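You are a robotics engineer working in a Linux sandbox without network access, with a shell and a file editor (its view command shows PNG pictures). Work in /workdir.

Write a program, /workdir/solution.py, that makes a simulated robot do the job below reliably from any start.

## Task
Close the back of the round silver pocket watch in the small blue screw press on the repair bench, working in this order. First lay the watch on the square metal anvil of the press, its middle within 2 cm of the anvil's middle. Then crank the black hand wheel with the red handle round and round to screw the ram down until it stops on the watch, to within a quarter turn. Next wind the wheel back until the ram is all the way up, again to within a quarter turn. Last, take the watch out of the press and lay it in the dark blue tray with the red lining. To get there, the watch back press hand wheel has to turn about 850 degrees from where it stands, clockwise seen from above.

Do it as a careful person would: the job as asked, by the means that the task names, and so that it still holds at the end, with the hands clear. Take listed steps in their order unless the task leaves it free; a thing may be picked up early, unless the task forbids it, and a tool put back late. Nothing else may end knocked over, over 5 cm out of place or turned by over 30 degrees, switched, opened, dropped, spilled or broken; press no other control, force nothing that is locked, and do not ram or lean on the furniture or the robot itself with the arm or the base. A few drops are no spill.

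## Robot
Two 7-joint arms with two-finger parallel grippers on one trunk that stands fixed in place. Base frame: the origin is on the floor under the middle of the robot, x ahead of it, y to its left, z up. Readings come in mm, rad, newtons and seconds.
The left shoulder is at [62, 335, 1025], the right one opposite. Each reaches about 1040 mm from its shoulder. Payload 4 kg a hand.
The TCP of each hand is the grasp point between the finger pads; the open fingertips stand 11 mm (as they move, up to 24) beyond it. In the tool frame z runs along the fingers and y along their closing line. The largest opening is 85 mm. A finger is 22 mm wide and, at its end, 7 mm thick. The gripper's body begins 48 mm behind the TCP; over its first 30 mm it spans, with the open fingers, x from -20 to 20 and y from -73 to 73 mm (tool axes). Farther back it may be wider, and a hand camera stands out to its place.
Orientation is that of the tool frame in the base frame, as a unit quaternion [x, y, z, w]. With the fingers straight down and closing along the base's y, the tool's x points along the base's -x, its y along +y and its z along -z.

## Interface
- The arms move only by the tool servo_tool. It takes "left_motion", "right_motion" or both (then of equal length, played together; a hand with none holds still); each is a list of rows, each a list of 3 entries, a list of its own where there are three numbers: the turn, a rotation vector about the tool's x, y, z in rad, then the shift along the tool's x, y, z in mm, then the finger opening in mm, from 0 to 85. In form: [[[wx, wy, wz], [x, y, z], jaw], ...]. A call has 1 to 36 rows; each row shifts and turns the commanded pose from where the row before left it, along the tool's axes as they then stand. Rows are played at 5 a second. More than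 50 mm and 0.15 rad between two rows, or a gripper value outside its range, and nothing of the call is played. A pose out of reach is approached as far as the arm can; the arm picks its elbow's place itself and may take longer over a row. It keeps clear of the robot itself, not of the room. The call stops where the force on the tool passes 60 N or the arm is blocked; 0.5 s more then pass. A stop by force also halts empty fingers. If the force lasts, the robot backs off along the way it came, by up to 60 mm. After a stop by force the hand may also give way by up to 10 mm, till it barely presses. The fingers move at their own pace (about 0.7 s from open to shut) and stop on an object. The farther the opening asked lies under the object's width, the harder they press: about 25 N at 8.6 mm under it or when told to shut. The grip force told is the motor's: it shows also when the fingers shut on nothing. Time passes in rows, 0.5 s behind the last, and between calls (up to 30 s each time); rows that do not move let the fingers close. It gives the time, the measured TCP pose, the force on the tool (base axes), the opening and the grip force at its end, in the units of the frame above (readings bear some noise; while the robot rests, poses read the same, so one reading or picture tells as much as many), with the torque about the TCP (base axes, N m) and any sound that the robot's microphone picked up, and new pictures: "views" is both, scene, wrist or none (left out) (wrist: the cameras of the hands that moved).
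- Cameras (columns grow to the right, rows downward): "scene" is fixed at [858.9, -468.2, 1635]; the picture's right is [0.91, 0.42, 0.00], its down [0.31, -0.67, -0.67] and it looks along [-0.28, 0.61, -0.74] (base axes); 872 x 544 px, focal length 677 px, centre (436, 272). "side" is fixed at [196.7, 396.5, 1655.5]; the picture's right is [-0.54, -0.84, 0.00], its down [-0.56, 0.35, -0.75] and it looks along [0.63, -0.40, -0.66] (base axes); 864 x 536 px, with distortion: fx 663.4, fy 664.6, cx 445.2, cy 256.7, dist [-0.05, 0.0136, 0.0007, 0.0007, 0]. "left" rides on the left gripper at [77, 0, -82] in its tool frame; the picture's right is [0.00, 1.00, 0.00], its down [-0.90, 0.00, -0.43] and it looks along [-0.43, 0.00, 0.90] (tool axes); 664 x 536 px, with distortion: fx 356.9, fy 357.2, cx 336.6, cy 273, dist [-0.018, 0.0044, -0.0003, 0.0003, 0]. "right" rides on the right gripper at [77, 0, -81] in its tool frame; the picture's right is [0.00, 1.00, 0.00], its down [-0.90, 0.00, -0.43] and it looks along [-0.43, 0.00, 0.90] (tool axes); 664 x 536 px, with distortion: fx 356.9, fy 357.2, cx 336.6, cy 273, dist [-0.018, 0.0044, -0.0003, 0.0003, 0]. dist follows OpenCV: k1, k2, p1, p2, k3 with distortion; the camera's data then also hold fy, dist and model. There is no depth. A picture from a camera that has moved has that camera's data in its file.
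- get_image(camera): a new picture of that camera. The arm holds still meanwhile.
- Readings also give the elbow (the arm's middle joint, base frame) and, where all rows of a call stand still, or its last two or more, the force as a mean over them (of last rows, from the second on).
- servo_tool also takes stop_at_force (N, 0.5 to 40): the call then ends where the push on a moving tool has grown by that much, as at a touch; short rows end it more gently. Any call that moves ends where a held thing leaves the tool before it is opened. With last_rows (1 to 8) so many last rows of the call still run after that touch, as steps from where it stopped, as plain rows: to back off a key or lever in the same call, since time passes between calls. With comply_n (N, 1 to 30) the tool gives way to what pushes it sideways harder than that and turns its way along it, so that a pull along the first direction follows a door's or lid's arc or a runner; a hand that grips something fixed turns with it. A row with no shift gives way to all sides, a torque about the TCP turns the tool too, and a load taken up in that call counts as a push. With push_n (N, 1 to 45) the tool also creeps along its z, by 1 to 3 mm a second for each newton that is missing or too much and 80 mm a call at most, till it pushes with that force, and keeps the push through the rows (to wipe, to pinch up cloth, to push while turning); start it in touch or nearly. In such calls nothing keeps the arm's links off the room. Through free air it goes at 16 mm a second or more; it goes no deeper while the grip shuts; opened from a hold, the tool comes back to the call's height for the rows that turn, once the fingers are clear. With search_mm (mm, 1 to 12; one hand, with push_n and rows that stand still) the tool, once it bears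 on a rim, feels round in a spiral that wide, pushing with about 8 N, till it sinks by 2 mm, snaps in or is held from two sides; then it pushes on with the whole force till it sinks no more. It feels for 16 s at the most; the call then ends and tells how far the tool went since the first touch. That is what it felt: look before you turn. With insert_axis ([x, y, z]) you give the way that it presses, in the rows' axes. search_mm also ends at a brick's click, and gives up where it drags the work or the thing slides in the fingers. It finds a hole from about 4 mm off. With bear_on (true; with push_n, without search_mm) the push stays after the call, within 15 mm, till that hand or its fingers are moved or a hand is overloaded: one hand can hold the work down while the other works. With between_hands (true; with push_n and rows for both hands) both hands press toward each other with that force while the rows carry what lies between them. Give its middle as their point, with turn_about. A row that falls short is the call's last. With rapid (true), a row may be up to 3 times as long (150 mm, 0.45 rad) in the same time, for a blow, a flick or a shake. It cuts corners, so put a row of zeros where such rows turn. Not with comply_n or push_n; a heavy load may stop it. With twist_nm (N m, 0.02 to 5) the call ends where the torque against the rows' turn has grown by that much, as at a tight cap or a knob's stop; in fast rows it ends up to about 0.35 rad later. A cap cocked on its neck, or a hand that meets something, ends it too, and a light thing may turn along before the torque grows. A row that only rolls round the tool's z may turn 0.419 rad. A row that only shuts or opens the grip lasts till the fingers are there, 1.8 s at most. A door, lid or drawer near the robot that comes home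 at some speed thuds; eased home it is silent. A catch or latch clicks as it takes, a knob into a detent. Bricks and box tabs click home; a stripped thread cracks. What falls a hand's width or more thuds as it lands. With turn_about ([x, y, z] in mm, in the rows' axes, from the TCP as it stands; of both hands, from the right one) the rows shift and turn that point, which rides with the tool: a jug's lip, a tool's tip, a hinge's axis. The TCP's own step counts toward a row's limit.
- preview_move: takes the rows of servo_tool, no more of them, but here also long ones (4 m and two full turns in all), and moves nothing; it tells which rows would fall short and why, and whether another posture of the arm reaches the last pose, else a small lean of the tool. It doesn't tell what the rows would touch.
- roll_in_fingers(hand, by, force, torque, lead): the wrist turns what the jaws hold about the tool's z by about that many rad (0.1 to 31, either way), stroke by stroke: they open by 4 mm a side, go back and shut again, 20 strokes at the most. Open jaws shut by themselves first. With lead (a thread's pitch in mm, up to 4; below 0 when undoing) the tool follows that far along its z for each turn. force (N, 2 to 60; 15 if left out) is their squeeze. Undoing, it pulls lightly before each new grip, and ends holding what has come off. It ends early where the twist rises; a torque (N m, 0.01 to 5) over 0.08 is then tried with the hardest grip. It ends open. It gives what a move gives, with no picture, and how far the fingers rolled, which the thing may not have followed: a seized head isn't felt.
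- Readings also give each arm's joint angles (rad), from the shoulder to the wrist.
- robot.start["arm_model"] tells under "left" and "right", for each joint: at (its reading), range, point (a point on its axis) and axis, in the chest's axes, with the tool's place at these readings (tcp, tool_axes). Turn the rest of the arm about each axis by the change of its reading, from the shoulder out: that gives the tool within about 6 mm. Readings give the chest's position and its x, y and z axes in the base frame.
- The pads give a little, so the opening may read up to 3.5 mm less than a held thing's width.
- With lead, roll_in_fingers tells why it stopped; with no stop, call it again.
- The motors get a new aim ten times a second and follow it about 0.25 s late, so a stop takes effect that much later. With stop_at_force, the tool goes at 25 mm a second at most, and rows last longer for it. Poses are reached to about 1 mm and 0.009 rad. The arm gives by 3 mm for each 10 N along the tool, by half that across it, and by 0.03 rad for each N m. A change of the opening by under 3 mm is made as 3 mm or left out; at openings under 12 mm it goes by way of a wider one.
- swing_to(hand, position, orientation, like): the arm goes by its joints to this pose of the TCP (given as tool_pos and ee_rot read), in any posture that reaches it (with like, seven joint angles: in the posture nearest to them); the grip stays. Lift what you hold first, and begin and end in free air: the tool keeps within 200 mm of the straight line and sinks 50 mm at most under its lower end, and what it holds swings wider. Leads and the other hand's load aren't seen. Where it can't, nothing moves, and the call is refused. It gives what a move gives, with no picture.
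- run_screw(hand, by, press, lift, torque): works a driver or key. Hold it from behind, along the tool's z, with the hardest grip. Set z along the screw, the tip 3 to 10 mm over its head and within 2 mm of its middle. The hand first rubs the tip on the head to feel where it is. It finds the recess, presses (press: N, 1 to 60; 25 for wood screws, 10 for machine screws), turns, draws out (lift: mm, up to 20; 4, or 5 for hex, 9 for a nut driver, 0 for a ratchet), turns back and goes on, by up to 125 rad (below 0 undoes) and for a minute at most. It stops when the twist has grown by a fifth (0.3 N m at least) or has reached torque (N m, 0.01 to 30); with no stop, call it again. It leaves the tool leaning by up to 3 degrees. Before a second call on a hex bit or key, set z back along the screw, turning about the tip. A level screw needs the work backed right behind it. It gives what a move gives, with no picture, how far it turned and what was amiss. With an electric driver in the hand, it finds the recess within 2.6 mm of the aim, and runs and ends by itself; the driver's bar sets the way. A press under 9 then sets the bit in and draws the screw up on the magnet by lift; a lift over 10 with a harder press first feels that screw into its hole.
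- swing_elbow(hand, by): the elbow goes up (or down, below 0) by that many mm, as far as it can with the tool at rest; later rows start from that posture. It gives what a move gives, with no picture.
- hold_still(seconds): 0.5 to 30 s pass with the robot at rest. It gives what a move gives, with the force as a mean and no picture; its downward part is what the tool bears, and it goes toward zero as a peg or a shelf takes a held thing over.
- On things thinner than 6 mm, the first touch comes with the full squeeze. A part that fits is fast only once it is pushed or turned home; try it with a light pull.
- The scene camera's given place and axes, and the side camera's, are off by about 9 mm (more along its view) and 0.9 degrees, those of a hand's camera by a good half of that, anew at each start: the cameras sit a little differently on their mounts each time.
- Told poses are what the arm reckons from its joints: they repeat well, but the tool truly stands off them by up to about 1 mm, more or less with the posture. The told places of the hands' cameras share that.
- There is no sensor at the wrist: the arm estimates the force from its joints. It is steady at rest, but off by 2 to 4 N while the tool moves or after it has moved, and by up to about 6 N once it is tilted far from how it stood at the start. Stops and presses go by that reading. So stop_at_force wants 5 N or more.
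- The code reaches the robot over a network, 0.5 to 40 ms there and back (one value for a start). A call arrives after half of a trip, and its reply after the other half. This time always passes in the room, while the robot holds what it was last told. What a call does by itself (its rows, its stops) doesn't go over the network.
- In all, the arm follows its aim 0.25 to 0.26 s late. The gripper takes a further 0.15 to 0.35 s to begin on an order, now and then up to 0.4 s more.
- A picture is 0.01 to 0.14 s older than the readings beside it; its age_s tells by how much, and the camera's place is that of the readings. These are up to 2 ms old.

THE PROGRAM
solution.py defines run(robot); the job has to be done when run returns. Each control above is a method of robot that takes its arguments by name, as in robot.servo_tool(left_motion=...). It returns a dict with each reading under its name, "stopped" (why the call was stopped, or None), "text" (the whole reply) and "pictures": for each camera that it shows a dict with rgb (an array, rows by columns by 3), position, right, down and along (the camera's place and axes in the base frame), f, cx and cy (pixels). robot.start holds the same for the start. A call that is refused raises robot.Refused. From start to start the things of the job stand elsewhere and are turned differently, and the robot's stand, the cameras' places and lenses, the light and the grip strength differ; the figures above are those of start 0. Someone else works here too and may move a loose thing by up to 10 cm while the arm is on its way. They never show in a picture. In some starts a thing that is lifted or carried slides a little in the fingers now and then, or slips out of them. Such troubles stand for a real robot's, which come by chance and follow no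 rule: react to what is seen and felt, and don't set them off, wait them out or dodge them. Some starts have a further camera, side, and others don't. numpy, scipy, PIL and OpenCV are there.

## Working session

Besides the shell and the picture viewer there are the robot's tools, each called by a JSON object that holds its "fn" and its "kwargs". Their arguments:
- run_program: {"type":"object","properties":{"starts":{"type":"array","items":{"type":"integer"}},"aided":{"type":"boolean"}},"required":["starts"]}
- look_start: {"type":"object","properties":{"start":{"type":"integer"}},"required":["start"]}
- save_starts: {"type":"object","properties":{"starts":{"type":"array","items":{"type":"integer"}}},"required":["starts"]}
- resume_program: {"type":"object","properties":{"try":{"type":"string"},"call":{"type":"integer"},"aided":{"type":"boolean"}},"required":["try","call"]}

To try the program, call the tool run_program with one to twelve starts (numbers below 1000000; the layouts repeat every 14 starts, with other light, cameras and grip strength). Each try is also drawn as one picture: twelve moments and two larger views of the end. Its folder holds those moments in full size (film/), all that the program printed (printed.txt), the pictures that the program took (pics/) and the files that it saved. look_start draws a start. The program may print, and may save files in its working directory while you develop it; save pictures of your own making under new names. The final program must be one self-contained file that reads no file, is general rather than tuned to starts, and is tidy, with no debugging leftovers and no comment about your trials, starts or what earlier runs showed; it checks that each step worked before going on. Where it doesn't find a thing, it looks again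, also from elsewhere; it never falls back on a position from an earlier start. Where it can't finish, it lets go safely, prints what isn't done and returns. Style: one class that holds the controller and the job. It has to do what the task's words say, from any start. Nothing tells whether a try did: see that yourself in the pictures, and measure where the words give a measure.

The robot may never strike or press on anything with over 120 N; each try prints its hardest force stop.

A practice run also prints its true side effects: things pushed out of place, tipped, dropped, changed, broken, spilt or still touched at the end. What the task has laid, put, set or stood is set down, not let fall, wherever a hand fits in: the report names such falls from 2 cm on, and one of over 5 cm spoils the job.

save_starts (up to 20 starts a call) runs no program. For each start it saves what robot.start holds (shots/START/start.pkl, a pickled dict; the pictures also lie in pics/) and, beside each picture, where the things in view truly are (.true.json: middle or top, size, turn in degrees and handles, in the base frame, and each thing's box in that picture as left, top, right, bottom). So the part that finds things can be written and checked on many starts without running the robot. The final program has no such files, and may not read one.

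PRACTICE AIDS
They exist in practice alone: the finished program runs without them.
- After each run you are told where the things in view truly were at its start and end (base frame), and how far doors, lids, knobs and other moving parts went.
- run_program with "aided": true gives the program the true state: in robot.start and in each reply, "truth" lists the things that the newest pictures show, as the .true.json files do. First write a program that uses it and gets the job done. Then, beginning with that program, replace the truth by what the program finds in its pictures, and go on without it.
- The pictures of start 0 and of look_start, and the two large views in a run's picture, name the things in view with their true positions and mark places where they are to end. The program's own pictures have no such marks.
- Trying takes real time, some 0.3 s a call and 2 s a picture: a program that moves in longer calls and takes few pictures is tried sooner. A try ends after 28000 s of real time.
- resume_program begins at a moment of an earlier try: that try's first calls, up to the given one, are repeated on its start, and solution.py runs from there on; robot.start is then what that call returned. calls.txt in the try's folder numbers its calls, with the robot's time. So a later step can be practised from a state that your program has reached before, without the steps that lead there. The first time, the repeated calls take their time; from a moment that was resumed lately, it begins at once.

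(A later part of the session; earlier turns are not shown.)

```bash
cd /workdir/dev; cat p4.py
```

```text
class WatchPressJob:
    """Controller and job. A step that can't be done raises RuntimeError."""

    def __init__(self, robot):
        self.robot = robot
        self.state = robot.start
        self.arms = {hand: make_arm(robot.start, hand) for hand in HANDS}
        self.mounts = {hand: np.zeros(6) for hand in HANDS}
        self.palettes = {}
        self.hand = self.aim = None
        self.jaw = JAW_WIDE
        self.anvil = self.yaw = self.tray = None
        self.views = []
        self.relief = np.zeros((len(MAP_X), len(MAP_Y)), np.float32)
        self.press_heading = None
        self.missed = []
        self.lifted = False

    # ---- The job ----

    def run(self):
        steps = [("lay the watch on the anvil", self.load_press),
                 ("screw the ram down onto the watch", self.screw_down),
                 ("wind the ram all the way up", self.wind_up),
                 ("lay the watch in the tray", self.unload_press)]
        try:
            self.find_press()
            while steps:
                steps[0][1]()
                print("Done:", steps.pop(0)[0])
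        except (RuntimeError, self.robot.Refused) as problem:
            print(f"Stopped: {problem}. Not done:", "; ".join(name for name, _ in steps))
        try:
            self.stand_clear()
        except (RuntimeError, self.robot.Refused) as problem:
            print("The hand is not fully withdrawn:", problem)

    def load_press(self):
        self.find_tray(self.views)
        watch = self.find_watch(self.views)
        self.map_bench(watch)
        for _ in range(8):
            self.carry(watch, self.anvil_options, self.put_on_anvil)
            watch = self.find_watch()
            if np.linalg.norm(watch.foot - self.anvil) < 13:
                return
        raise RuntimeError("the watch does not lie in the middle of the anvil")

    def screw_down(self):
        self.face_wheel()
        turned = self.crank(-1, TURN_DOWN - 90 * DEG, TURN_DOWN + 150 * DEG)
        print(f"The ram stopped after {turned / DEG:.0f} degrees clockwise.")

    def wind_up(self):
        turned = self.crank(1, TURN_DOWN, 2 * TURN_DOWN)
        print(f"The ram reached its top after {turned / DEG:.0f} degrees back.")
        self.withdraw()

    def unload_press(self):
        self.travel(shifted(watch_pose(self.anvil, self.press_heading, PRESS_TILT), STAND_OFF, 10))
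        watch = self.find_watch()
        for _ in range(8):
            self.carry(watch, self.tray_options, self.put_in_tray)
            watch = self.find_watch()
            self.find_tray()
            if self.tray_distance(watch.foot) < 0 and not self.leans(watch.foot):
                return
        raise RuntimeError("the watch does not lie in the tray")

    def stand_clear(self):
        self.aim = self.pose()
        if self.holds(WATCH_WIDTH):
            self.set_down(self.bench)
        self.withdraw()
        self.rise()
        self.fold(self.joints()[4:])

    # ---- Carrying the watch ----

    def carry(self, watch, goal_options, put):
        """One try at moving the watch. It ends with an empty hand, however far it got."""
        if self.leans(watch.foot) or len(self.missed) > 1 and not self.on_anvil(watch.foot):
            self.slide_clear(watch)
            return
        hand, grasp, goal = self.plan_carry(watch, goal_options)
        self.use_hand(hand)
        self.travel(self.entry(grasp), [grasp, self.carrying(grasp), self.carrying(goal), goal, self.entry(goal)])
        if self.pick(watch, grasp):
            put(goal)
        if self.holds(WATCH_WIDTH):
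            self.move(self.route(self.carrying(grasp)), step=20)
            self.set_down(self.bench)
        self.withdraw()

    def pick(self, watch, grasp):
        """Close in on the watch, looking again on the way, and lift it. Tells whether it is held."""
        near = shifted(grasp, 60, 8) if self.in_press(grasp) else shifted(grasp, up=24)
        for pose in (self.entry(grasp), near):
            self.move([pose], JAW_AROUND_WATCH, step=20)
            seen = self.see_watch([self.look()], watch.foot)
            if (seen is None or np.linalg.norm(seen.foot - watch.foot) > 5
                    or self.bow_cost(seen, grasp) > self.bow_cost(watch, grasp) + 8):
                self.move([self.entry(grasp)], step=20)
                return False
        grasp = (grasp[0] + seen.foot - watch.foot, grasp[1])
        self.move([shifted(grasp, up=8 if self.in_press(grasp) else 18), grasp], step=4, force=9)
        if np.linalg.norm(self.pose()[0] - grasp[0]) < 4:
            self.set_jaw(JAW_ON_WATCH)
        if not self.holds(WATCH_WIDTH):
            self.missed.append(grasp)
            self.set_jaw(JAW_AROUND_WATCH)
            return False
        self.missed, self.lifted = [], True
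        out = self.carrying(grasp)
        stopped = self.move([shifted(grasp, up=out[0][2] - grasp[0][2]), out], step=8, force=15)
        return not stopped and self.holds(WATCH_WIDTH)

    def slide_clear(self, watch):
        """Slide a watch that leans or can't be gripped to a freer spot, with the fingertips on its back."""
        over = self.rank(self.hand, [(0, shifted(watch_pose(watch.foot, heading, PRESS_TILT), 4, 24))
                                     for heading in self.headings()])[0][1]
        self.travel(self.entry(over), [over])
        seen = self.see_watch([self.look()], watch.foot)
        if seen is None or np.linalg.norm(seen.foot - watch.foot) > 12:
            return
        steps = np.vstack([ring(length, 0, 24) for length in (30, 45)])
        rims = watch.foot + steps[:, None] + ring(BELT_RADIUS + 8, 5, 16)
        side = np.sign(self.tray_distance(watch.foot) - RIM_WIDTH / 2)
        room = np.minimum(press_distance(self.to_press(rims)), side * self.tray_distance(rims))
        step = steps[(room - sample(self.relief, self.to_map(rims))).min(1).argmax()]
        self.set_jaw(JAW_NARROW)
        self.move([shifted(over, up=18)], step=10, force=10)
        self.move([shifted(self.aim, up=-33)], step=2, force=6)
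        self.move([shifted(self.aim, up=-2), (over[0] + step - 15 * UP, over[1])], step=4, force=25, loaded=True)
        self.move([shifted(self.aim, up=20)], loaded=True)
        self.missed = []
        self.withdraw()

    def put_on_anvil(self, goal):
        if self.move(self.route(self.carrying(goal)), step=20) or not self.holds(WATCH_WIDTH):
            return
        goal = shifted(goal, back=np.clip(self.slide_in_fingers(), -2, 12))
        lift = self.aim[0][2] - goal[0][2]
        if self.move([shifted(goal, 70, lift), shifted(goal, 0, lift)], step=5, force=10):
            if self.holds(WATCH_WIDTH):
                self.move([shifted(goal, STAND_OFF, lift)], step=10)
        else:
            self.set_down(self.anvil[2])
        self.press_heading = bearing(goal[1][:, 2])

    def put_in_tray(self, goal):
        """Look at the tray from before it and from over it, and follow it if it has been moved."""
        back = 60
        for _ in range(7):
            if self.move(self.route(shifted(self.carrying(goal), back)), step=20) or not self.holds(WATCH_WIDTH):
                return
            view = self.look()
            beside_watch = cover(view, [self.held_foot() + ring(BELT_RADIUS, BELT_HEIGHT, 16)], 8)
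            tray = self.see_tray([masked(view, beside_watch)], 0.06)
            if tray is None:
                return
            if tray is not self.tray:
                self.tray, back = tray, 60
                goal = self.rank(self.hand, self.tray_options())[0][1]
            elif back:
                back = 0
            else:
                self.set_down(self.bench + LINING_HEIGHT)
                return

    def set_down(self, height):
        """Lower the watch until it touches, at about the given height, ease off and let go."""
        drop = self.held_foot()[2] - height
        if self.move([shifted(self.aim, up=-drop - 2)], step=2, force=6) == OUT_OF_REACH:
            raise RuntimeError("the arm can't lower the watch")
        self.move([shifted(self.aim, up=self.pose()[0][2] - self.aim[0][2])], loaded=True)
        self.set_jaw(JAW_AROUND_WATCH)

    def withdraw(self):
        """Draw the open hand back from the press, or up from the bench."""
        if self.jaw < JAW_AROUND_HANDLE:
            self.set_jaw(JAW_AROUND_WATCH)
        if self.in_press(self.aim):
            ahead = (self.anvil - self.aim[0]) @ level(bearing(self.aim[1][:, 2]))
            self.move([shifted(self.aim, up=7), shifted(self.aim, STAND_OFF + 10 - ahead, 11)], step=12)
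        elif self.aim[0][2] < self.bench + HOVER:
            self.move([shifted(self.aim, up=self.bench + HOVER + 25 - self.aim[0][2])], step=15)

    def on_anvil(self, foot):
        return foot[2] > self.anvil[2] - 1

    def leans(self, foot):
        """Whether a watch seen at this point must be propped on the press's base or the tray's rim."""
        on_base = press_distance(self.to_press(foot) + 5 * UP) < BELT_RADIUS - 3 and not self.on_anvil(foot)
        return on_base or abs(self.tray_distance(foot)) < BELT_RADIUS + 3

    def in_press(self, pose):
        return np.linalg.norm((pose[0] - self.anvil)[:2]) < 72

    def entry(self, pose):
        """Where the empty hand waits before, and goes after, working at a pose."""
        return shifted(self.carrying(pose), STAND_OFF - 105) if self.in_press(pose) else shifted(pose, up=HOVER)

    def carrying(self, pose):
        """Where the hand holds the watch, just higher than the anvil, before or after a pose."""
        height = self.bench + CARRY_HEIGHT + 22
        return shifted(pose, 105 * self.in_press(pose), height - pose[0][2])

    # ---- Cranking ----

    def crank(self, sense, least, most):
        """Turn the wheel (1: counterclockwise) to its stop, which must lie within the given turns.

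        It is at its stop when two strokes in a row, each with a fresh grip, don't move it.
        """
        angle, turned, stalls, fresh = self.handle_angle(), 0.0, 0, True
        while turned < most:
            if fresh:
                self.grip_handle(angle)
            gripped = self.holds(2 * HANDLE_RADIUS)
            stroke = (40 if fresh else 120) * DEG
            arc = angle + sense * np.linspace(0, stroke, int(stroke / (7 * DEG)) + 1)[1:]
            stopped = self.move([self.crank_pose(a, self.aim[1]) for a in arc], force=20 + 4 * stalls, loaded=True)
            gain = wrap(sense * (self.handle_angle() - angle))
            angle, turned = angle + sense * gain, turned + gain
            stalls = stalls + 1 if fresh and gain < 12 * DEG else 0
            if stalls >= 2 and gripped and turned > least:
                return turned
            if stalls >= 4:
                raise RuntimeError(f"the wheel sticks after {turned / DEG:.0f} degrees")
            fresh = bool(stopped) or gain < stroke - 25 * DEG or not self.holds(2 * HANDLE_RADIUS)
        raise RuntimeError(f"the wheel has met no stop in {turned / DEG:.0f} degrees")

    def crank_pose(self, angle, axes):
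        """The hand's pose for a handle angle.

        The handle is fixed to the wheel, so it rolls along a pad while it is pulled or pushed.
        The hand's round is stretched along the fingers to keep up with that.
        """
        ahead, out = level(bearing(axes[:, 2])), level(angle)
        rolled = 1.2 * HANDLE_RADIUS * (out @ ahead) * ahead
        return self.anvil + (HANDLE_TOP - 18) * UP + CRANK_RADIUS * out + rolled - 4 * axes[:, 2], axes

    def face_wheel(self):
        far = self.rank(self.hand, [(0, self.crank_pose(heading, tool_axes(heading, CRANK_TILT)))
                                    for heading in self.headings()])[0][1]
        round_trip = [self.crank_pose(angle, far[1]) for angle in np.arange(9) * np.pi / 4]
        self.travel(shifted(far, 150), round_trip)

    def grip_handle(self, angle):
        pose = self.crank_pose(angle, self.aim[1])
        self.set_jaw(JAW_AROUND_HANDLE)
        if abs((pose[0] - self.aim[0]) @ pose[1][:, 1]) > 11:
            ahead = (pose[0] - self.aim[0]) @ level(bearing(pose[1][:, 2]))
            self.move([shifted(self.aim, max(0, 55 - ahead)), shifted(pose, 55)], step=15)
        self.move([pose], step=10, force=15)
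        self.set_jaw(JAW_ON_HANDLE)

    # ---- Planning ----

    def headings(self):
        return self.yaw + np.arange(-85, 86, 5) * DEG

    def grasp_options(self, watch):
        """Where room is short the hand may stand a little aside. What has missed is not tried again."""
        inside = self.on_anvil(watch.foot)
        options = []
        for heading, aside in product(self.headings(), (0, -3.5, 3.5)):
            foot = watch.foot + aside * level(heading + np.pi / 2)
            pose = watch_pose(foot, heading, PRESS_TILT if inside else BENCH_TILT)
            cost = self.bow_cost(watch, pose) + 0.3 * abs(aside)
            for position, axes in self.missed:
                cost += 12 * ramp(np.linalg.norm(position - pose[0]) / 60 + np.linalg.norm(axes - pose[1]), 0.7, 0)
            if inside and self.press_heading is not None:
                cost += 15 * abs(wrap(heading - self.press_heading))
            options.append((cost, pose))
        return options

    def anvil_options(self):
        return [(0, shifted(watch_pose(self.anvil, heading, PRESS_TILT), 2)) for heading in self.headings()]

    def tray_options(self):
        options = []
        for heading, short in product(self.headings(), (0, 20, 40)):
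            foot = self.tray.middle - short * level(heading)
            if self.tray_distance(foot) < -32:
                options.append((0.15 * short, watch_pose(foot, heading, BENCH_TILT)))
        return options

    @staticmethod
    def bow_cost(watch, pose):
        """Grows as the watch's bow comes near the fingers' closing line."""
        if watch.bow is None:
            return 0.0
        apart = np.arccos(abs(level(watch.bow) @ pose[1][:, 1]))
        return 3 * ramp(apart, 60 * DEG, 40 * DEG) + 30 * ramp(apart, 42 * DEG, 15 * DEG)

    def rank(self, hand, options):
        """Options (cost, pose) in the order of their cost with reach and obstacles counted in."""
        shoulder, ranked = self.arms[hand].shoulder, []
        for cost, pose in options:
            heading = bearing(pose[1][:, 2])
            reach = np.linalg.norm(pose[0] - WRIST_TO_TCP * pose[1][:, 2] - shoulder)
            cost += 3 * ramp(reach, 660, 722) + 3 * ramp(reach, 340, 280) + 1000 * (not 275 < reach < 726)
            cost += wrap(heading - self.yaw) ** 2 + wrap(heading - bearing(pose[0] - shoulder)) ** 2
            if cost < 1000:
                cost += self.crowding([self.entry(pose), pose], JAW_AROUND_WATCH)
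            ranked.append((cost, pose))
        return sorted(ranked, key=lambda option: option[0])

    def plan_carry(self, watch, goal_options):
        """The hand, the pose to take the watch in and the pose to lay it down in."""
        plans = []
        for hand in HANDS:
            (take, grasp), (lay, goal) = (self.rank(hand, options)[0]
                                          for options in (self.grasp_options(watch), goal_options()))
            plans.append((take + lay + 6 * (hand != self.hand), hand, grasp, goal))
        cost, *plan = min(plans, key=lambda plan: plan[0])
        if cost >= 1000:
            raise RuntimeError("no hand reaches both the watch and its place")
        return plan

    def crowding(self, poses, jaw):
        """A cost for how far the hand would cut into the press or other things along a path."""
        shape = hand_points(jaw)
        points = np.array([p + shape @ axes.T for p, axes in subdivide(poses, 20, 0.1)])
        local = self.to_press(points)
        press = np.max(np.where(local[..., 2] > 20, 6, 1) - press_distance(local))
        height = points[..., 2] - self.bench
        rim = np.minimum(RIM_HEIGHT + 1 - height, RIM_WIDTH + 1 - abs(self.tray_distance(points) - RIM_WIDTH / 2))
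        things = sample(self.relief, self.to_map(points)) - height
        return np.interp([press, rim.max()], [-4, 0, 40], [0, 5, 160]).sum() + 0.1 * things.max(initial=0)

    def route(self, goal):
        """A way from the present pose to a goal: straight if that is free, else back or over."""
        rise_cost = 0.15 if self.holds(WATCH_WIDTH) else 0.005
        ways = []
        for back, rise in product((0, 60, 120), (0, 50, 120)):
            way = [shifted(self.aim, back, rise), shifted(goal, back, rise), goal] if back or rise else [goal]
            ways.append((self.crowding([self.aim, *way], self.jaw + 20) + 0.01 * back + rise_cost * rise, way))
        return min(ways, key=lambda way: way[0])[1]

    # ---- Moving ----

    def read(self, name):
        return self.state[f"{self.hand}_{name}"]

    def pose(self):
        return np.array(self.read("tool_pos")), Rotation.from_quat(self.read("ee_rot")).as_matrix()

    def joints(self):
        return np.array(self.read("joint angles"))

    def holds(self, width):
        return self.jaw < width and -2.0 < self.read("finger_gap") - width < 3.0

    def move(self, poses, jaw=None, step=35, force=None, loaded=False):
        """Servo through poses and tell why the move stopped early, if it did.

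        A loaded hand is bent away from its aim, so its measured pose is not taken for the aim.
        """
        self.jaw = self.jaw if jaw is None else jaw
        position, axes = self.pose()
        off = np.linalg.norm(position - self.aim[0]) > 2 or np.linalg.norm(turn_of(axes.T @ self.aim[1])) > 0.015
        if off and not loaded:
            self.aim = position, axes
        path = subdivide([self.aim, *poses], step, 0.1)
        guard = {"stop_at_force": force} if force else {}
        for first in range(0, len(path) - 1, 36):
            part = path[first:first + 37]
            rows = [[turn_of(axes0.T @ axes1).tolist(), (axes0.T @ (p1 - p0)).tolist(), float(self.jaw)]
                    for (p0, axes0), (p1, axes1) in zip(part, part[1:])]
            self.state = self.robot.servo_tool(**{f"{self.hand}_motion": rows}, **guard)
            short = np.linalg.norm(self.pose()[0] - part[-1][0]) > (35 if loaded else 10)
            if short or self.state["stopped"]:
                self.aim = self.pose()
                return self.state["stopped"] or OUT_OF_REACH
            self.aim = part[-1]
        return None

    def set_jaw(self, jaw):
        self.move([self.aim] * 3, jaw, loaded=True)

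    def swing(self, pose, like):
        """Go to a pose by the joints; in two stages where the hand would dip on the way."""
        halfway = (self.joints() + like) / 2
        position, axes = forward(self.arms[self.hand], halfway)[:2]
        dip = min(self.pose()[0][2], pose[0][2]) - position[2]
        stages = [((position + dip * UP, axes), halfway)] if dip > 25 else []
        for (position, axes), joints in [*stages, (pose, like)]:
            self.state = self.robot.swing_to(hand=self.hand, position=position.tolist(), like=joints.tolist(),
                                             orientation=Rotation.from_matrix(axes).as_quat().tolist())
            self.aim = self.pose()
            if self.state["stopped"]:
                raise RuntimeError("the arm was blocked in a swing")

    def fold(self, wrist):
        """Swing the arm in, high up and with the wrist straight, where its joints are free to spin."""
        arm = self.arms[self.hand]
        toward = bearing(self.anvil - arm.shoulder) * np.sign(arm.axes[0, 2])
        joints = np.array([toward, -0.2, 0, 2.1, wrist[0], 0.08 * np.sign(wrist[1]), wrist[2]])
        self.swing(forward(arm, joints)[:2], joints)

    def raised(self, pose):
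        rise = max(0, self.bench + SAFE_HEIGHT - pose[0][2])
        return shifted(pose, min(rise, 30), rise)

    def rise(self):
        self.move([self.raised(self.aim)])

    def best_posture(self, pose, then=()):
        arm = self.arms[self.hand]
        scored = [(min(leeway(arm, joints, then), 0.4) - 0.03 * abs(joints[2]), joints)
                  for joints in postures(arm, pose)]
        return max(scored, key=lambda option: option[0], default=(-np.inf, None))

    def change_posture(self, pose, joints):
        self.rise()
        if np.abs(joints - self.joints())[2::2].max() > 0.6:
            self.fold(self.joints()[4:])
            self.fold(joints[4:])
        self.swing(pose, joints)

    def travel(self, goal, then=()):
        """Bring the empty hand to a pose in free air, in a posture that can go on through the poses `then`."""
        self.jaw = JAW_AROUND_WATCH
        room = leeway(self.arms[self.hand], self.joints(), [*self.route(goal), *then])
        if room < 0.1:
            better, joints = self.best_posture(self.raised(goal), [goal, *then])
            if better > max(room, -0.15) + 0.1:
                self.change_posture(self.raised(goal), joints)
        return self.move(self.route(goal))

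    def use_hand(self, hand):
        """Park the other hand in front of its shoulder, bring this one up and survey the press."""
        if hand == self.hand:
            return
        used, self.hand = self.hand, HANDS[hand == HANDS[0]]
        park = self.arms[self.hand].shoulder + [300, 0, 160], tool_axes(0.0, 0.2) if used else self.pose()[1]
        if used:
            self.change_posture(park, self.best_posture(park)[1])
        else:
            self.swing(park, self.joints())
        self.hand, self.jaw = hand, JAW_WIDE
        self.aim = self.pose()
        if hand not in self.palettes:
            self.survey()

    # ---- Seeing ----

    @property
    def bench(self):
        return self.anvil[2] - ANVIL_HEIGHT

    def to_press(self, points):
        return (points - self.anvil) @ turn(self.yaw * UP)

    def from_press(self, points):
        return self.anvil + points @ turn(self.yaw * UP).T

    def to_map(self, points):
        return (self.to_press(points)[..., 1::-1] - [MAP_Y[0], MAP_X[0]]) / MAP_CELL

    def tray_distance(self, points):
        """How far points lie outside the tray's lining; below 0 within it."""
        local = (points - self.tray.middle) @ turn(self.tray.yaw * UP)
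        return (np.abs(local[..., :2]) - LINING_HALF).max(-1)

    def map_cells(self, height):
        """The cells of the bench map, at a height over the bench."""
        return self.from_press(lattice(MAP_X, MAP_Y, [height - ANVIL_HEIGHT])).reshape(*self.relief.shape, 3)

    def look(self):
        picture = self.robot.get_image(camera=self.hand)["pictures"][self.hand]
        view = hand_view(picture, self.mounts[self.hand], self.pose(), self.read("finger_gap"))
        view.hand = self.hand
        return view

    def overlook(self, target, back, height, tilt=66 * DEG):
        """Look from `back` before a target and `height` over the bench, the arm in one upright plane."""
        shoulder = self.arms[self.hand].shoulder
        heading = bearing(target - shoulder)
        nearest = 245 + WRIST_TO_TCP * np.sin(tilt)
        position = shoulder + np.clip((target - shoulder) @ level(heading) - back, nearest, 800) * level(heading)
        pose = np.r_[position[:2], self.bench + height], tool_axes(heading, tilt)
        self.jaw = JAW_WIDE
        self.change_posture(pose, self.best_posture(pose)[1])
        return self.look()
```

```bash
cd /workdir/dev; cat p3.py p5.py tail.py harness.py keys.py trouble.py sh_
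```

```text
def border(corners, count):
    """Short strokes (pairs of points) along a polygon's sides, clear of its corners."""
    corners = np.asarray(corners, float)
    sides = np.roll(corners, -1, 0) - corners
    points = corners[:, None] + sides[:, None] * np.linspace(0.05, 0.95, count + 2)[1:-1, None]
    return np.stack([points, points + unit(sides)[:, None]], 2).reshape(-1, 2, 3)


def rectangle(x0, y0, x1, y1, z=0.0):
    return np.array([[x0, y0, z], [x1, y0, z], [x1, y1, z], [x0, y1, z]], float)


def press_edges(eye):
    """Strokes along the outlines of the press as seen from a point in its frame, with their colours.

    Outlines run counterclockwise; a colour weighs log RGB so that it is greater inside.
    """
    groups = [(border(LABEL, 5), (1, 0, 0))]
    for strokes, near, far, colour in (
            (border(rectangle(-ANVIL_HALF, -ANVIL_HALF, ANVIL_HALF, ANVIL_HALF), 8), 0, 0, (1, 0, -0.7)),
            (border(rectangle(*BASE[0][:2], *BASE[1][:2]), 8), -23, -13, (-1, 0, 1)),
            (border(ring(WHEEL_RADIUS, 0, 36), 1), WHEEL_LOW, WHEEL_HIGH, (-0.3, -0.4, -0.3))):
        facing = np.cross(strokes[:, 1] - strokes[:, 0], eye - strokes[:, 0])[:, 2:] < 0
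        strokes[..., 2] = np.where(facing, near, far)
        groups.append((strokes, colour))
    strokes = np.vstack([strokes for strokes, _ in groups])
    colours = np.vstack([[colour] * len(strokes) for strokes, colour in groups])
    rays = strokes[:, :1] + unit(eye - strokes[:, :1]) * np.arange(6, 260, 4)[:, None]
    seen = press_distance(rays).min(1) > 0
    return strokes[seen], colours[seen]


def finger_edges():
    """Strokes round the light strip and under the dark pad of each wide open finger, in the tool frame."""
    inner, outer, back, tip = 45.3, 50.5, -25.7, 9.5
    strip = border([[11, inner, back], [11, outer, back], [11, outer, tip], [11, inner, tip]], 4)
    pad = border([[-11.6, 43.8, tip], [-11.6, 43.8, back]], 4)[:4]
    strokes = np.vstack([strip, pad])
    colours = np.repeat([0.33, -0.33], [len(strip), len(pad)])[:, None] * np.ones(3)
    return np.vstack([strokes, strokes[:, ::-1] * [1, -1, 1]]), np.vstack([colours, colours])


def across(view, strokes):
    """The pixels of some strokes and the outward normals there."""
    pixels = project(view, strokes)
    return pixels[..., 0, :], unit(pixels[..., 1, :] - pixels[..., 0, :] + 1e-9)[..., ::-1] * [-1, 1]


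def find_edges(view, strokes, colours, reach):
    """Where the picture has each stroke's edge, within `reach` pixels, and its weighted normal."""
    pixels, normals = across(view, strokes)
    steps = np.arange(-reach - 1, reach + 1.1, 0.25)
    values = sample(view.rgb, pixels[:, None] + normals[:, None] * steps[:, None])
    profile = (values / (values.mean(1, keepdims=True) + 8) * colours[:, None]).sum(2)
    fall, steps = profile[:, :-8] - profile[:, 8:], steps[4:-4]
    best = steps[(fall * (1 - 0.4 * (steps / reach) ** 2)).argmax(1)]
    near = np.maximum(fall, 1e-6) ** 3 * (np.abs(steps - best[:, None]) <= 2)
    found = pixels + normals * ((near * steps).sum(1) / near.sum(1))[:, None]
    return found, normals * ramp(fall.max(1), 0.08, 0.25)[:, None]


def search_mount(view):
    """Shift a hand camera's told place to where the fingers fit its picture best."""
    strokes, colours = finger_edges()
    strokes = view.pose[0] + strokes @ view.pose[1].T
    for step in (2.0, 0.6):
        span = np.arange(-8, 9) * step
        shifts = lattice(span, span, 1.5 * span)
        pixels, normals = across(view, strokes - (shifts @ view.axes.T)[:, None, None])
        light = cv2.GaussianBlur(view.log[..., 2], (0, 0), 1.5 * step)
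        fall = sample(light, pixels - 3 * step * normals) - sample(light, pixels + 3 * step * normals)
        view.mount[:3] += shifts[np.tanh(3 * fall * colours[:, 2]).sum(1).argmax()]


def fit_press(views, anvil, yaw):
    """Fit the press and the hand camera's mount (in place) to the edges in some views.

    Gives the anvil's middle, the yaw, and the share of the press's edges that were matched.
    """
    mount = views[0].mount
    finger_strokes, finger_colours = finger_edges()
    fingers = [view.pose[0] + finger_strokes @ view.pose[1].T for view in views]
    presses = [press_edges((view.eye - anvil) @ turn(yaw * UP)) for view in views]

    def strokes(x):
        mount[:] = x[4:]
        return [np.vstack([finger, x[:3] + press[0] @ turn(x[3] * UP).T]) for finger, press in zip(fingers, presses)]

    def misses(x):
        return [((project(view, model[:, 0]) - found) * normals).sum(1)
                for view, model, (found, normals) in zip(views, strokes(x), edges)]

    x = np.r_[anvil, yaw, mount]
    for reach in (12, 8, 5, 3, 2.5):
        edges = [find_edges(view, model, np.vstack([finger_colours, press[1]]), reach)
                 for view, model, press in zip(views, strokes(x), presses)]
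        x = least_squares(lambda x: np.concatenate([*misses(x), x[4:7] / 10, x[7:] / DEG]), x,
                          loss="cauchy", f_scale=reach / 5, x_scale="jac").x
    matched = [((np.abs(miss) < 1.2) & normals.any(1))[len(finger_strokes):].mean()
               for miss, (_, normals) in zip(misses(x), edges)]
    return x[:3], x[3], np.mean(matched)


def cover(view, bodies, margin):
    """A picture-sized mask: 0 where some convex bodies (sets of points) are, 1 elsewhere."""
    free = np.ones(view.rgb.shape[:2], np.float32)
    for body in bodies:
        hull = cv2.convexHull(project(view, body).astype(np.int32))
        cv2.fillConvexPoly(free, hull, 0)
        cv2.polylines(free, [hull], True, 0, 2 * margin)
    return free


def hand_view(picture, mount, pose, gap):
    """A hand camera's view, with what the fingers leave free and the way its edges run."""
    view = make_view(picture, mount)
    parts = [*finger_parts(gap), lattice([-38, 38], [-40, 40], [-75, -66])]
    view.pose, view.free = pose, cover(view, [pose[0] + part @ pose[1].T for part in parts], 5)
    gy, gx = np.gradient(view.log, axis=(0, 1))
    weight = view.free / ((gx * gx + gy * gy).sum(2) + 0.04 ** 2)
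    view.grain = np.dstack([(gx * gx - gy * gy).sum(2), (2 * gx * gy).sum(2)]) * weight[..., None]
    return view


def masked(view, mask):
    """A copy of a hand camera's view that is blind where the mask is 0."""
    return SimpleNamespace(**{**vars(view), "free": view.free * mask, "grain": view.grain * mask[..., None]})


def alignment(view, strokes):
    """How well (up to 1) edges in the picture run along sets of strokes."""
    pixels, normals = across(view, strokes)
    (x, y), grain = np.moveaxis(normals, -1, 0), sample(view.grain, pixels)
    return (grain[..., 0] * (x * x - y * y) + grain[..., 1] * 2 * x * y).mean(-1)


def spots_in_view(view, height):
    """Points at a height, about two pixels apart all over the picture."""
    rows, columns = view.free.shape
    rays = lattice(*[(np.arange(0, size, 2) - centre) / focal
                     for size, centre, focal in zip((columns, rows), view.centre, view.focal)], [1]) @ view.axes.T
    rays = rays[unit(rays)[:, 2] < -0.5]
    return view.eye + rays * (height - view.eye[2]) / rays[:, 2:]


def tint(view, points):
    """Log ratios of red to green and of green to blue."""
    return -np.diff(sample(view.log, project(view, points)))


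def roundness(view, feet):
    """How well the picture shows the two circles of a watch that rests on each of some points."""
    face, belt = (alignment(view, feet[:, None, None] + border(ring(radius, height, 24), 1))
                  for radius, height in ((FACE_RADIUS, FACE_HEIGHT), (BELT_RADIUS, BELT_HEIGHT)))
    return 0.7 * face + 0.3 * belt


def roundest(view, foot, reach):
    """The point near `foot`, and level with it, where a watch fits best, and its roundness."""
    for span in (np.arange(-reach, reach + 1.0), np.linspace(-1, 1, 9)):
        feet = foot + lattice(span, span, [0])
        scores = roundness(view, feet)
        foot = feet[scores.argmax()]
    return foot, scores.max()


def bow_direction(view, foot):
    """The heading from a watch's middle to the ring on its crown; None where that doesn't show."""
    headings = np.arange(0, 360, 1.5) * DEG
    strokes = np.vstack([border(ring(radius, BOW_HEIGHT, 16), 1) for radius in BOW_RADII])
    scores = alignment(view, (foot + BOW_REACH * level(headings))[:, None, None] + strokes)
    return headings[scores.argmax()] if scores.max() > 0.25 else None


def rectangle_cover(evidence, half, yaw):
    """For each cell of a map, the sum over a turned rectangle round it, as a share of its area."""
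    span = np.arange(-24, 25) * MAP_CELL
    local = (lattice(span, span, [0]) @ turn(yaw * UP))[:, :2]
    kernel = ramp((np.abs(local) - half).max(1), 2, -8).reshape(len(span), -1)
    return cv2.filter2D(evidence, -1, kernel / kernel.sum(), borderType=cv2.BORDER_CONSTANT)

    def look_round(self, views):
        """Yield sets of views to search in: those given or a new one, then more and more from elsewhere."""
        views = views or [self.look()]
        yield views
        for x, y in ((-40, 0), (-90, -170), (-90, 150), (-90, -330), (-220, -80), (-90, -480), (30, -120)):
            target = self.from_press(np.array([x, y, 0]))
            far = ramp(np.linalg.norm(target - self.arms[self.hand].shoulder), 250, 750)
            views.append(self.overlook(target, 200 * far, SAFE_HEIGHT + 10, BENCH_TILT * max(far, 0.2)))
            yield views[-4:]

    def find_press(self):
        pictures = self.robot.start["pictures"].values()
        self.anvil, self.yaw, _ = search_press([make_view(picture, np.zeros(6)) for picture in pictures])
        self.use_hand(min(HANDS, key=lambda hand: np.linalg.norm(self.anvil - self.arms[hand].shoulder)))

    def survey(self):
        """Find the press with this hand's camera, and learn how that camera sits and sees colours."""
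        shoulder = self.arms[self.hand].shoulder
        views = []
        for aside in (0, -20, 20, -55, 55):
            heading = bearing(self.anvil - shoulder) + aside * DEG
            views.append(self.overlook(shoulder + level(heading), 0, shoulder[2] + 140 - self.bench))
            search_mount(views[-1])
            anvil, yaw, likeness = search_press(views)
            if likeness > 0.6:
                break
        else:
            raise RuntimeError("the press is nowhere to be seen")
        self.anvil, self.yaw, _ = fit_press(views[-1:], anvil, yaw)
        left = level(bearing(self.anvil - shoulder) + np.pi / 2)
        for spread in (170, 100):
            self.views = [views[-1], self.overlook(self.anvil + spread * left, 270, SAFE_HEIGHT + 20),
                          self.overlook(self.anvil - spread * left, 270, SAFE_HEIGHT + 20),
                          self.overlook(self.anvil, 160, 205, 72 * DEG)]
            anvil, yaw, matched = fit_press(self.views, *search_press(self.views)[:2])
            if matched > 0.6:
                break
        else:
            raise RuntimeError("the press can't be located exactly")
        self.anvil, self.yaw = anvil, yaw
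        view = views[-1]
        strips = view.pose[0] + lattice([11], [-48, 48], range(-20, 5, 3)) @ view.pose[1].T
        boards = self.from_press(lattice(range(-120, 60, 6), range(-120, 120, 6), [-ANVIL_HEIGHT]))
        self.palettes[self.hand] = [np.median(tint(view, points), 0)
                                    for points in (strips, boards[press_distance(self.to_press(boards)) > 12])]

    def warmth(self, view, points):
        """The two tints at some points, on a scale from neutral grey (0) to the bench's wood (1)."""
        grey, wood = self.palettes[view.hand]
        return (tint(view, points) - grey) / (wood - grey)

    def pale_discs(self, view):
        """Yield (foot, roundness) for pale discs of the watch's size on the bench or in the tray."""
        feet = spots_in_view(view, self.bench)
        feet[:, 2] += LINING_HEIGHT * (self.tray_distance(feet) < -15)
        beside_press = press_distance(self.to_press(feet) + 22 * UP) > 2
        feet = feet[beside_press & (np.linalg.norm(feet - view.eye, axis=1) < 540)]
        feet = feet[sample(view.rgb.max(2) * view.free, project(view, feet + FACE_HEIGHT * UP)) > 50]
        for face, tolerance in ((ring(0, FACE_HEIGHT, 1), 1.1), (ring(13, FACE_HEIGHT, 6), 0.75)):
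            warmth = self.warmth(view, feet[:, None] + face).mean(1)
            feet = feet[(np.abs(warmth - [0.3, -0.1]) < tolerance).all(1)]
        scores = roundness(view, feet)
        while scores.max(initial=0) > 0.28:
            foot, score = roundest(view, feet[scores.argmax()], 2)
            scores[np.linalg.norm(feet - foot, axis=1) < 30] = 0
            yield foot, score

    def sightings(self, view, expected):
        """Yield (merit, foot) for what may be the silver watch in a view.

        On the anvil its back mirrors the press, so only its outline counts there, as it does where
        the watch is expected.
        """
        ram = self.anvil + np.vstack([ring(RAM_RADIUS, z, 12) for z in (RAM_LOW, HEAD[1][2])])
        view = masked(view, cover(view, [ram], 2))
        inner = ANVIL_HALF - 4
        top = 1 - cover(view, [self.from_press(rectangle(-inner, -inner, inner, inner))], 0)
        foot, score = roundest(masked(view, top), self.anvil, inner)
        if score > 0.2 + np.linalg.norm(view.eye - foot) / 3000:
            yield score, foot
        discs = list(self.pale_discs(view))
        if expected is not None and not self.on_anvil(expected):
            discs.append(roundest(view, expected, 4))
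        for foot, score in discs:
            if score > (0.42 if self.lifted and self.leans(foot) else 0.55) and self.is_silver_watch(view, foot):
                yield score, foot

    def is_silver_watch(self, view, foot):
        """Tell it from other watches by its rim. It shows a dial only if it has fallen and flipped."""
        redness, yellowness = np.median(self.warmth(view, foot + ring(BELT_RADIUS - 2, BELT_HEIGHT + 2.5, 36)), 0)
        light = sample(view.log, project(view, foot + ring(14.5, FACE_HEIGHT, 72)))[:, 1]
        numerals = np.median(np.abs(light - (np.roll(light, 3) + np.roll(light, -3)) / 2)) > 0.03
        newly_there = self.lifted and sample(self.relief, self.to_map(foot)) < 1
        copper = redness > 1.4 and self.tray_distance(foot) > 0
        return yellowness < 1.25 and (not numerals or newly_there and not copper)

    def see_watch(self, views, expected=None):
        """The watch's foot point and bow from the view that shows it best, or None.

        From afar it must show at the same place from two sides, or it may be the top of a tall thing.
        """
        found = [(merit - np.linalg.norm(view.eye - foot) / 1000, foot, view)
                 for view in views for merit, foot in self.sightings(view, expected)]
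        for _, foot, view in sorted(found, key=lambda sighting: -sighting[0]):
            parallax = max(np.linalg.norm(unit(view.eye - foot) - unit(other.eye - foot))
                           for _, again, other in found if np.linalg.norm(foot - again) < 5)
            if np.linalg.norm(view.eye - foot) < 320 or parallax > 0.15:
                bow = None if self.on_anvil(foot) else bow_direction(view, foot)
                return SimpleNamespace(foot=foot, bow=bow)
        return None

    def find_watch(self, views=()):
        for views in self.look_round(views):
            watch = self.see_watch(views)
            if watch:
                return watch
        raise RuntimeError("the silver watch is nowhere to be seen")

    def see_tray(self, views, least):
        """The tray, if at least that share of its lining shows; the known one if that still fits."""
        cells = self.map_cells((LINING_HEIGHT + RIM_HEIGHT) / 2)
        handle = self.anvil + np.vstack([ring(WHEEL_RADIUS, z, 12) for z in (WHEEL_LOW, HANDLE_TOP)])
        red = seen = 0
        for view in views:
            pixels = project(view, cells)
            free = sample(view.free * cover(view, [handle], 3), pixels) * (unit(view.eye - cells)[..., 2] > 0.45)
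            red, seen = red + free * sample(view.red, pixels), seen + free
        evidence = (2 * red - seen) / np.maximum(seen, 1)
        yaws = np.arange(0, 180, 4) * DEG
        scores = np.array([rectangle_cover(evidence, LINING_HALF, yaw) for yaw in yaws])
        if scores.max() < least:
            return None
        if self.tray:
            known = rectangle_cover(evidence, LINING_HALF, self.tray.yaw - self.yaw)
            if sample(known, self.to_map(self.tray.middle)) > 0.88 * scores.max():
                return self.tray
        k, i, j = np.unravel_index(scores.argmax(), scores.shape)
        return SimpleNamespace(middle=cells[i, j] - (RIM_HEIGHT - LINING_HEIGHT) / 2 * UP, yaw=self.yaw + yaws[k])

    def find_tray(self, views=()):
        for views in self.look_round(views):
            tray = self.see_tray(views, 0.55)
            if tray:
                self.tray = tray
                return
        raise RuntimeError("the tray is nowhere to be seen")

    def map_bench(self, watch):
        """Bound the height of other things: they end where any view shows bare wood behind them.

        What falls on the same cells of the bench from all views is flat, and no sign of height.
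        Bulky things count as tall anyway, since a thin arm on them would be missed.
        """
        x, y = LINING_HALF + RIM_WIDTH
        known = [self.from_press(lattice(*zip(*box))) for box in (BASE, COLUMN, HEAD)]
        known += [self.anvil + ring(WHEEL_RADIUS + 4, WHEEL_HIGH - 5, 16), watch.foot + ring(46, BOW_HEIGHT, 12),
                  self.tray.middle + lattice([-x, x], [-y, y], [0, RIM_HEIGHT]) @ turn(self.tray.yaw * UP).T]
        others = [cover(view, known, 5) for view in self.views]

        def votes(height):
            """For each view, the cells at a height that show an unknown thing, and those that show wood."""
            cells = self.map_cells(height)
            for view, other in zip(self.views, others):
                free, unknown = (sample(mask, project(view, cells)) > 0.9 for mask in (view.free, other))
                thing = unknown & (np.abs(self.warmth(view, cells) - 1.2) > 0.85).any(-1)
                yield free & thing, free & ~thing

        covered, bare = np.sum(list(votes(10)), 0)
        on_bench = bare.sum(1, keepdims=True) > 0.6 * covered.sum(1, keepdims=True)
        standing = on_bench & np.roll(on_bench, 4) & (covered > 0) & (bare == 0)
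        self.relief = np.float32(15 * standing)
        flat = cv2.dilate(np.float32(standing & (covered > 1)), np.ones((3, 3)))
        bulky = cv2.morphologyEx(np.float32(standing), cv2.MORPH_OPEN, np.ones((15, 15)))
        for height in range(20, 200, 15):
            covered, bare = np.swapaxes(list(votes(height)), 0, 1)
            standing &= (covered.sum(0) > 1) & ~bare.any(0)
            for view, thing in zip(self.views, covered):
                rays = self.map_cells(height) - view.eye
                behind = view.eye + rays * (self.bench + 10 - view.eye[2]) / rays[..., 2:]
                thing &= sample(flat, self.to_map(behind)) < 0.5
            self.relief[standing & (covered.sum(0) > 1)] = height
        self.relief = cv2.dilate(np.maximum(self.relief, 150 * bulky), np.ones((3, 3)))

    def held_foot(self):
        """Where the foot of the held watch is, unless it has slid."""
        position, axes = self.aim
        return position - watch_pose(np.zeros(3), bearing(axes[:, 2]), np.arccos(-axes[2, 2]))[0]

    def slide_in_fingers(self):
        """How far the held watch has slid toward the fingertips."""
        foot, score = roundest(self.look(), self.held_foot(), 14)
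        return (foot - self.held_foot()) @ level(bearing(self.aim[1][:, 2])) * (score > 0.25)

    def handle_angle(self):
        """The heading from the wheel's axis to its handle. The hand draws back if it can't see that."""
        angles = np.arange(0, 360, 1.0) * DEG
        tops = (self.anvil + CRANK_RADIUS * level(angles) + HANDLE_TOP * UP)[:, None]
        body = np.vstack([ring(HANDLE_RADIUS - 2, 0, 12), lattice([0], [0], range(-50, 0, 10))])
        for _ in range(2):
            view = self.look()
            red = sample(view.red, project(view, tops + body)).mean(1)
            if red.max() > 0.6:
                return angles[np.argmax(red + 0.5 * alignment(view, tops[:, None] + border(ring(HANDLE_RADIUS, 0, 16), 1)))]
            self.withdraw()
        raise RuntimeError("the wheel's handle is nowhere to be seen")


def run(robot):
    WatchPressJob(robot).run()


import pickle, sys, time, traceback
class Spy:
    """development only: logs calls and keeps the pictures"""
    def __init__(s, robot):
        s.r=robot; s.start=robot.start; s.Refused=robot.Refused; s.shots=[]; s.last=robot.start; s.truth=robot.start.get('truth'); s.log=open('log.txt','w')
    def who(s): return '/'.join(f.name for f in traceback.extract_stack()[:-2] if f.name in vars(WatchPressJob) and f.name not in('run','move','look'))
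    def note(s,kind,k,r):
        h=k.get('hand') or ('left' if 'left_motion' in k else 'right'); s.last=r
        extra=[l for l in r['text'].split('\n') if not l.startswith(('left_','right_','chest','time','stopped')) and 'joints allow' not in l]
        print(r['time'],s.w,kind,h[0],np.round(r[h+'_tool_pos']).astype(int).tolist(),'F',np.round(r[h+'_contact_force']).astype(int).tolist(),'g',r[h+'_finger_gap'],r[h+'_grasp_force'],'q',np.round(r[h+'_joint angles'],1).tolist(),'ez',int(r[h+'_elbow'][2]),('STOP '+r['stopped'][:110]) if r['stopped'] else '',*extra,file=s.log,flush=True); return r
    def servo_tool(s,**k): s.w=s.who(); return s.note('',k,s.r.servo_tool(**k))
    def swing_to(s,**k): s.w=s.who(); return s.note('SWING',k,s.r.swing_to(**k))
    def get_image(s,camera):
        r=s.r.get_image(camera=camera); s.truth=r.get('truth'); j=s.job; p=dict(r['pictures'][camera]); w=s.who()
        p['png']=cv2.imencode('.png',p.pop('rgb'))[1]
        s.shots.append(dict(p,cam=camera,tag=w,truth=s.truth,state={k:v for k,v in s.last.items() if k not in('pictures','text')},anvil=j.anvil,yaw=j.yaw,mount=j.mounts.get(camera,np.zeros(6)).copy(),pal=dict(j.palettes),tray=j.tray))
        print('   pic',len(s.shots)-1,camera,w,[(t['centre'],t['yaw'],t['tilt']) for t in (s.truth or [])[:1] if t['name']=='pocket watch'] or '',file=s.log); return r
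def run(robot):
    np.set_printoptions(precision=1,suppress=True,linewidth=200)
    spy=Spy(robot); job=spy.job=WatchPressJob(spy)
    def traced(name):
        f=getattr(job,name)
        def g(*a,**k):
            r=f(*a,**k); o=r
            if name=='plan_carry': o=(r[0],[round(float(wrap(bearing(p[1][:,2])-job.yaw)/DEG)) for p in r[1:]])
            if name=='survey': o=(job.anvil,round(job.yaw/DEG,1),job.mounts[job.hand]*[1,1,1,57.3,57.3,57.3])
            if name=='handle_angle': o=round(r/DEG)
            print('   ->',name,o,file=spy.log); return r
        setattr(job,name,g)
    for n in('plan_carry','survey','see_watch','see_tray','slide_in_fingers','handle_angle'): traced(n)
    try: job.run()
    finally: pickle.dump(spy.shots,open('shots.pkl','wb')); print('cpu',round(time.process_time()))

KEYS={(335.7, 169.5, 1182.7, 859): 0, (328.9, 181.5, 1187.2, 853): 1, (457.0, -50.9, 1182.7, 18): 2, (365.1, 91.1, 1216.6, 126): 3, (327.3, 185.4, 1219.1, 612): 4, (347.3, 144.1, 1182.9, 891): 5, (354.8, 125.2, 1203.9, 197): 6, (319.1, 330.9, 1220.4, 798): 7, (459.8, 2.7, 1185.7, 551): 8, (372.0, 56.5, 1177.5, 105): 9, (346.8, 145.2, 1172.7, 636): 10, (460.3, 586.6, 1179.7, -130): 11, (459.6, -12.8, 1175.4, -861): 12, (458.8, 35.0, 1170.3, 850): 13, (334.6, 171.8, 1201.9, 659): 14, (350.2, 298.0, 1172.4, 718): 15, (458.5, -37.8, 1180.4, 638): 16, (368.7, 74.1, 1178.3, 585): 17, (337.6, 167.6, 1175.5, 780): 18, (355.1, 124.4, 1181.0, 869): 19, (335.8, 169.8, 1182.6, 688): 20, (376.1, 392.1, 1182.7, 520): 21, (457.5, 47.5, 1171.0, 1113): 22, (368.2, 79.2, 1200.9, 205): 23, (343.5, 154.1, 1185.3, 766): 24, (342.7, 155.6, 1209.9, 641): 25, (362.1, 101.6, 1214.9, 134): 26, (342.2, 156.6, 1220.7, 394): 27, (338.9, 163.0, 1178.9, 965): 28, (281.3, 249.6, 1257.6, 628): 29, (460.0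, 15.1, 1180.3, 36): 30, (359.7, 109.1, 1186.7, 768): 31, (369.1, 275.1, 1173.1, 566): 32, (366.2, 87.2, 1182.1, 931): 33, (337.2, 166.7, 1216.9, 972): 34, (416.1, 350.2, 1173.3, 354): 35, (371.7, 52.2, 1216.9, 514): 36, (371.8, 55.5, 1183.7, 590): 37, (393.7, 237.8, 1185.1, 843): 38, (345.7, 148.5, 1189.6, 702): 39, (359.0, 112.4, 1187.3, 498): 40, (354.9, 125.7, 1180.9, 144): 41, (331.9, 178.6, 1189.0, 709): 42, (347.0, 145.8, 1173.3, 415): 43, (459.4, -23.1, 1181.3, -286): 44, (368.6, 77.0, 1186.2, 673): 45, (317.7, 201.7, 1231.4, 80): 46, (351.0, 134.9, 1189.7, 922): 47, (342.7, 156.0, 1177.2, 779): 48, (353.0, 413.0, 1180.7, 847): 49, (372.4, 51.7, 1172.9, 790): 50, (367.2, 81.6, 1181.6, 292): 51, (332.1, 176.8, 1182.0, 633): 52, (370.5, 65.0, 1173.4, 961): 53, (362.8, 100.0, 1212.6, 396): 54, (346.2, 147.7, 1179.5, 407): 55, (344.9, 149.5, 1175.0, 170): 56, (411.8, 433.2, 1173.0, 870): 57, (304.2, 345.0, 1238.6, -19): 58, (362.3, 101.0, 1174.1, 9): 59}

PLAN={1:('anvil',33),3:('tray',100,0),4:('tray',-30,95),8:('rim',16),9:('tray',-70,-70),10:('anvil',72),11:('anvil',27),13:('tray',-100,0)}
plain_run=run
def run(robot):
    n=KEYS.get(tuple(robot.start['left_tool_pos'])+(round(robot.start['pictures']['scene']['position'][0]),)); plan=list(PLAN.get(n,('none',))); print('plan',plan)
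    old=Spy.servo_tool
    def servo(s,**k):
        j=s.job; h=j.hand
        if plan[0] in('anvil','rim') and j.holds(WATCH_WIDTH) and ('put_on' if plan[0]=='anvil' else 'put_in') in s.who():
            p,R=j.aim; rows=[]
            for w,d,jaw in k[h+'_motion']:
                for t in np.arange(.05,1.01,.05):
                    foot=j.held_foot()-j.aim[0]+p+R@d*t
                    if (np.linalg.norm((foot-j.anvil)[:2]) if plan[0]=='anvil' else j.tray_distance(foot))<plan[1]:
                        plan[0]='done'; z=[0,0,0]; old(s,**{h+'_motion':rows+[[(np.array(w)*t).tolist(),(np.array(d)*t).tolist(),jaw]]})
                        old(s,**{h+'_motion':[[z,z,56]]*3}); old(s,**{h+'_motion':[[z,(R.T@UP*12).tolist(),56]]}); r=old(s,**{h+'_motion':[[z,z,jaw]]*3}); r['stopped']='the held thing left'; return r
                p,R=p+R@d,R@turn(w); rows.append([w,d,jaw])
        return old(s,**k)
    Spy.servo_tool=servo
    carry,rank=WatchPressJob.carry,WatchPressJob.rank
    def carry2(j,w,*a):
        if plan[0]=='drag': j.missed=[0,0]; plan[0]='done'
        if plan[0]=='switch': plan[:]=['avoid',j.hand]
        if plan[0]=='tray' and len(plan)==3: w.foot=w.foot+turn(j.yaw*UP)@[-20,-40,0]; plan.append(1)
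        if plan[0]=='tray' and j.on_anvil(w.foot): j.tray=SimpleNamespace(middle=j.tray.middle+turn(j.yaw*UP)@[*plan[1:3],0],yaw=j.tray.yaw+.3); plan[0]='done'
        carry(j,w,*a)
        if plan[0]=='avoid': plan[1]=j.hand
    def rank2(j,h,*a): return [(c+50*(plan==['avoid',h]),p) for c,p in rank(j,h,*a)]
    WatchPressJob.carry,WatchPressJob.rank=carry2,rank2
    if plan[0]!='switch': WatchPressJob.screw_down=WatchPressJob.wind_up=lambda j:0
    plain_run(robot)
#!/bin/bash
sed -E 's/ q \[[^]]*\] ez [0-9]+//; s/(un)?load_press\///; s/carry\///; s/namespace//; s/array//g; s/np.float64\((-?[0-9]+\.[0-9]{1,2})[0-9]*\)/\1/g; s/stopped in row ([0-9]+) \([a-z]+ hand\): /r\1 /; s/the force on the tool changed by.*/touch/; s/ +/ /g' | cut -c1-${1:-150}
```

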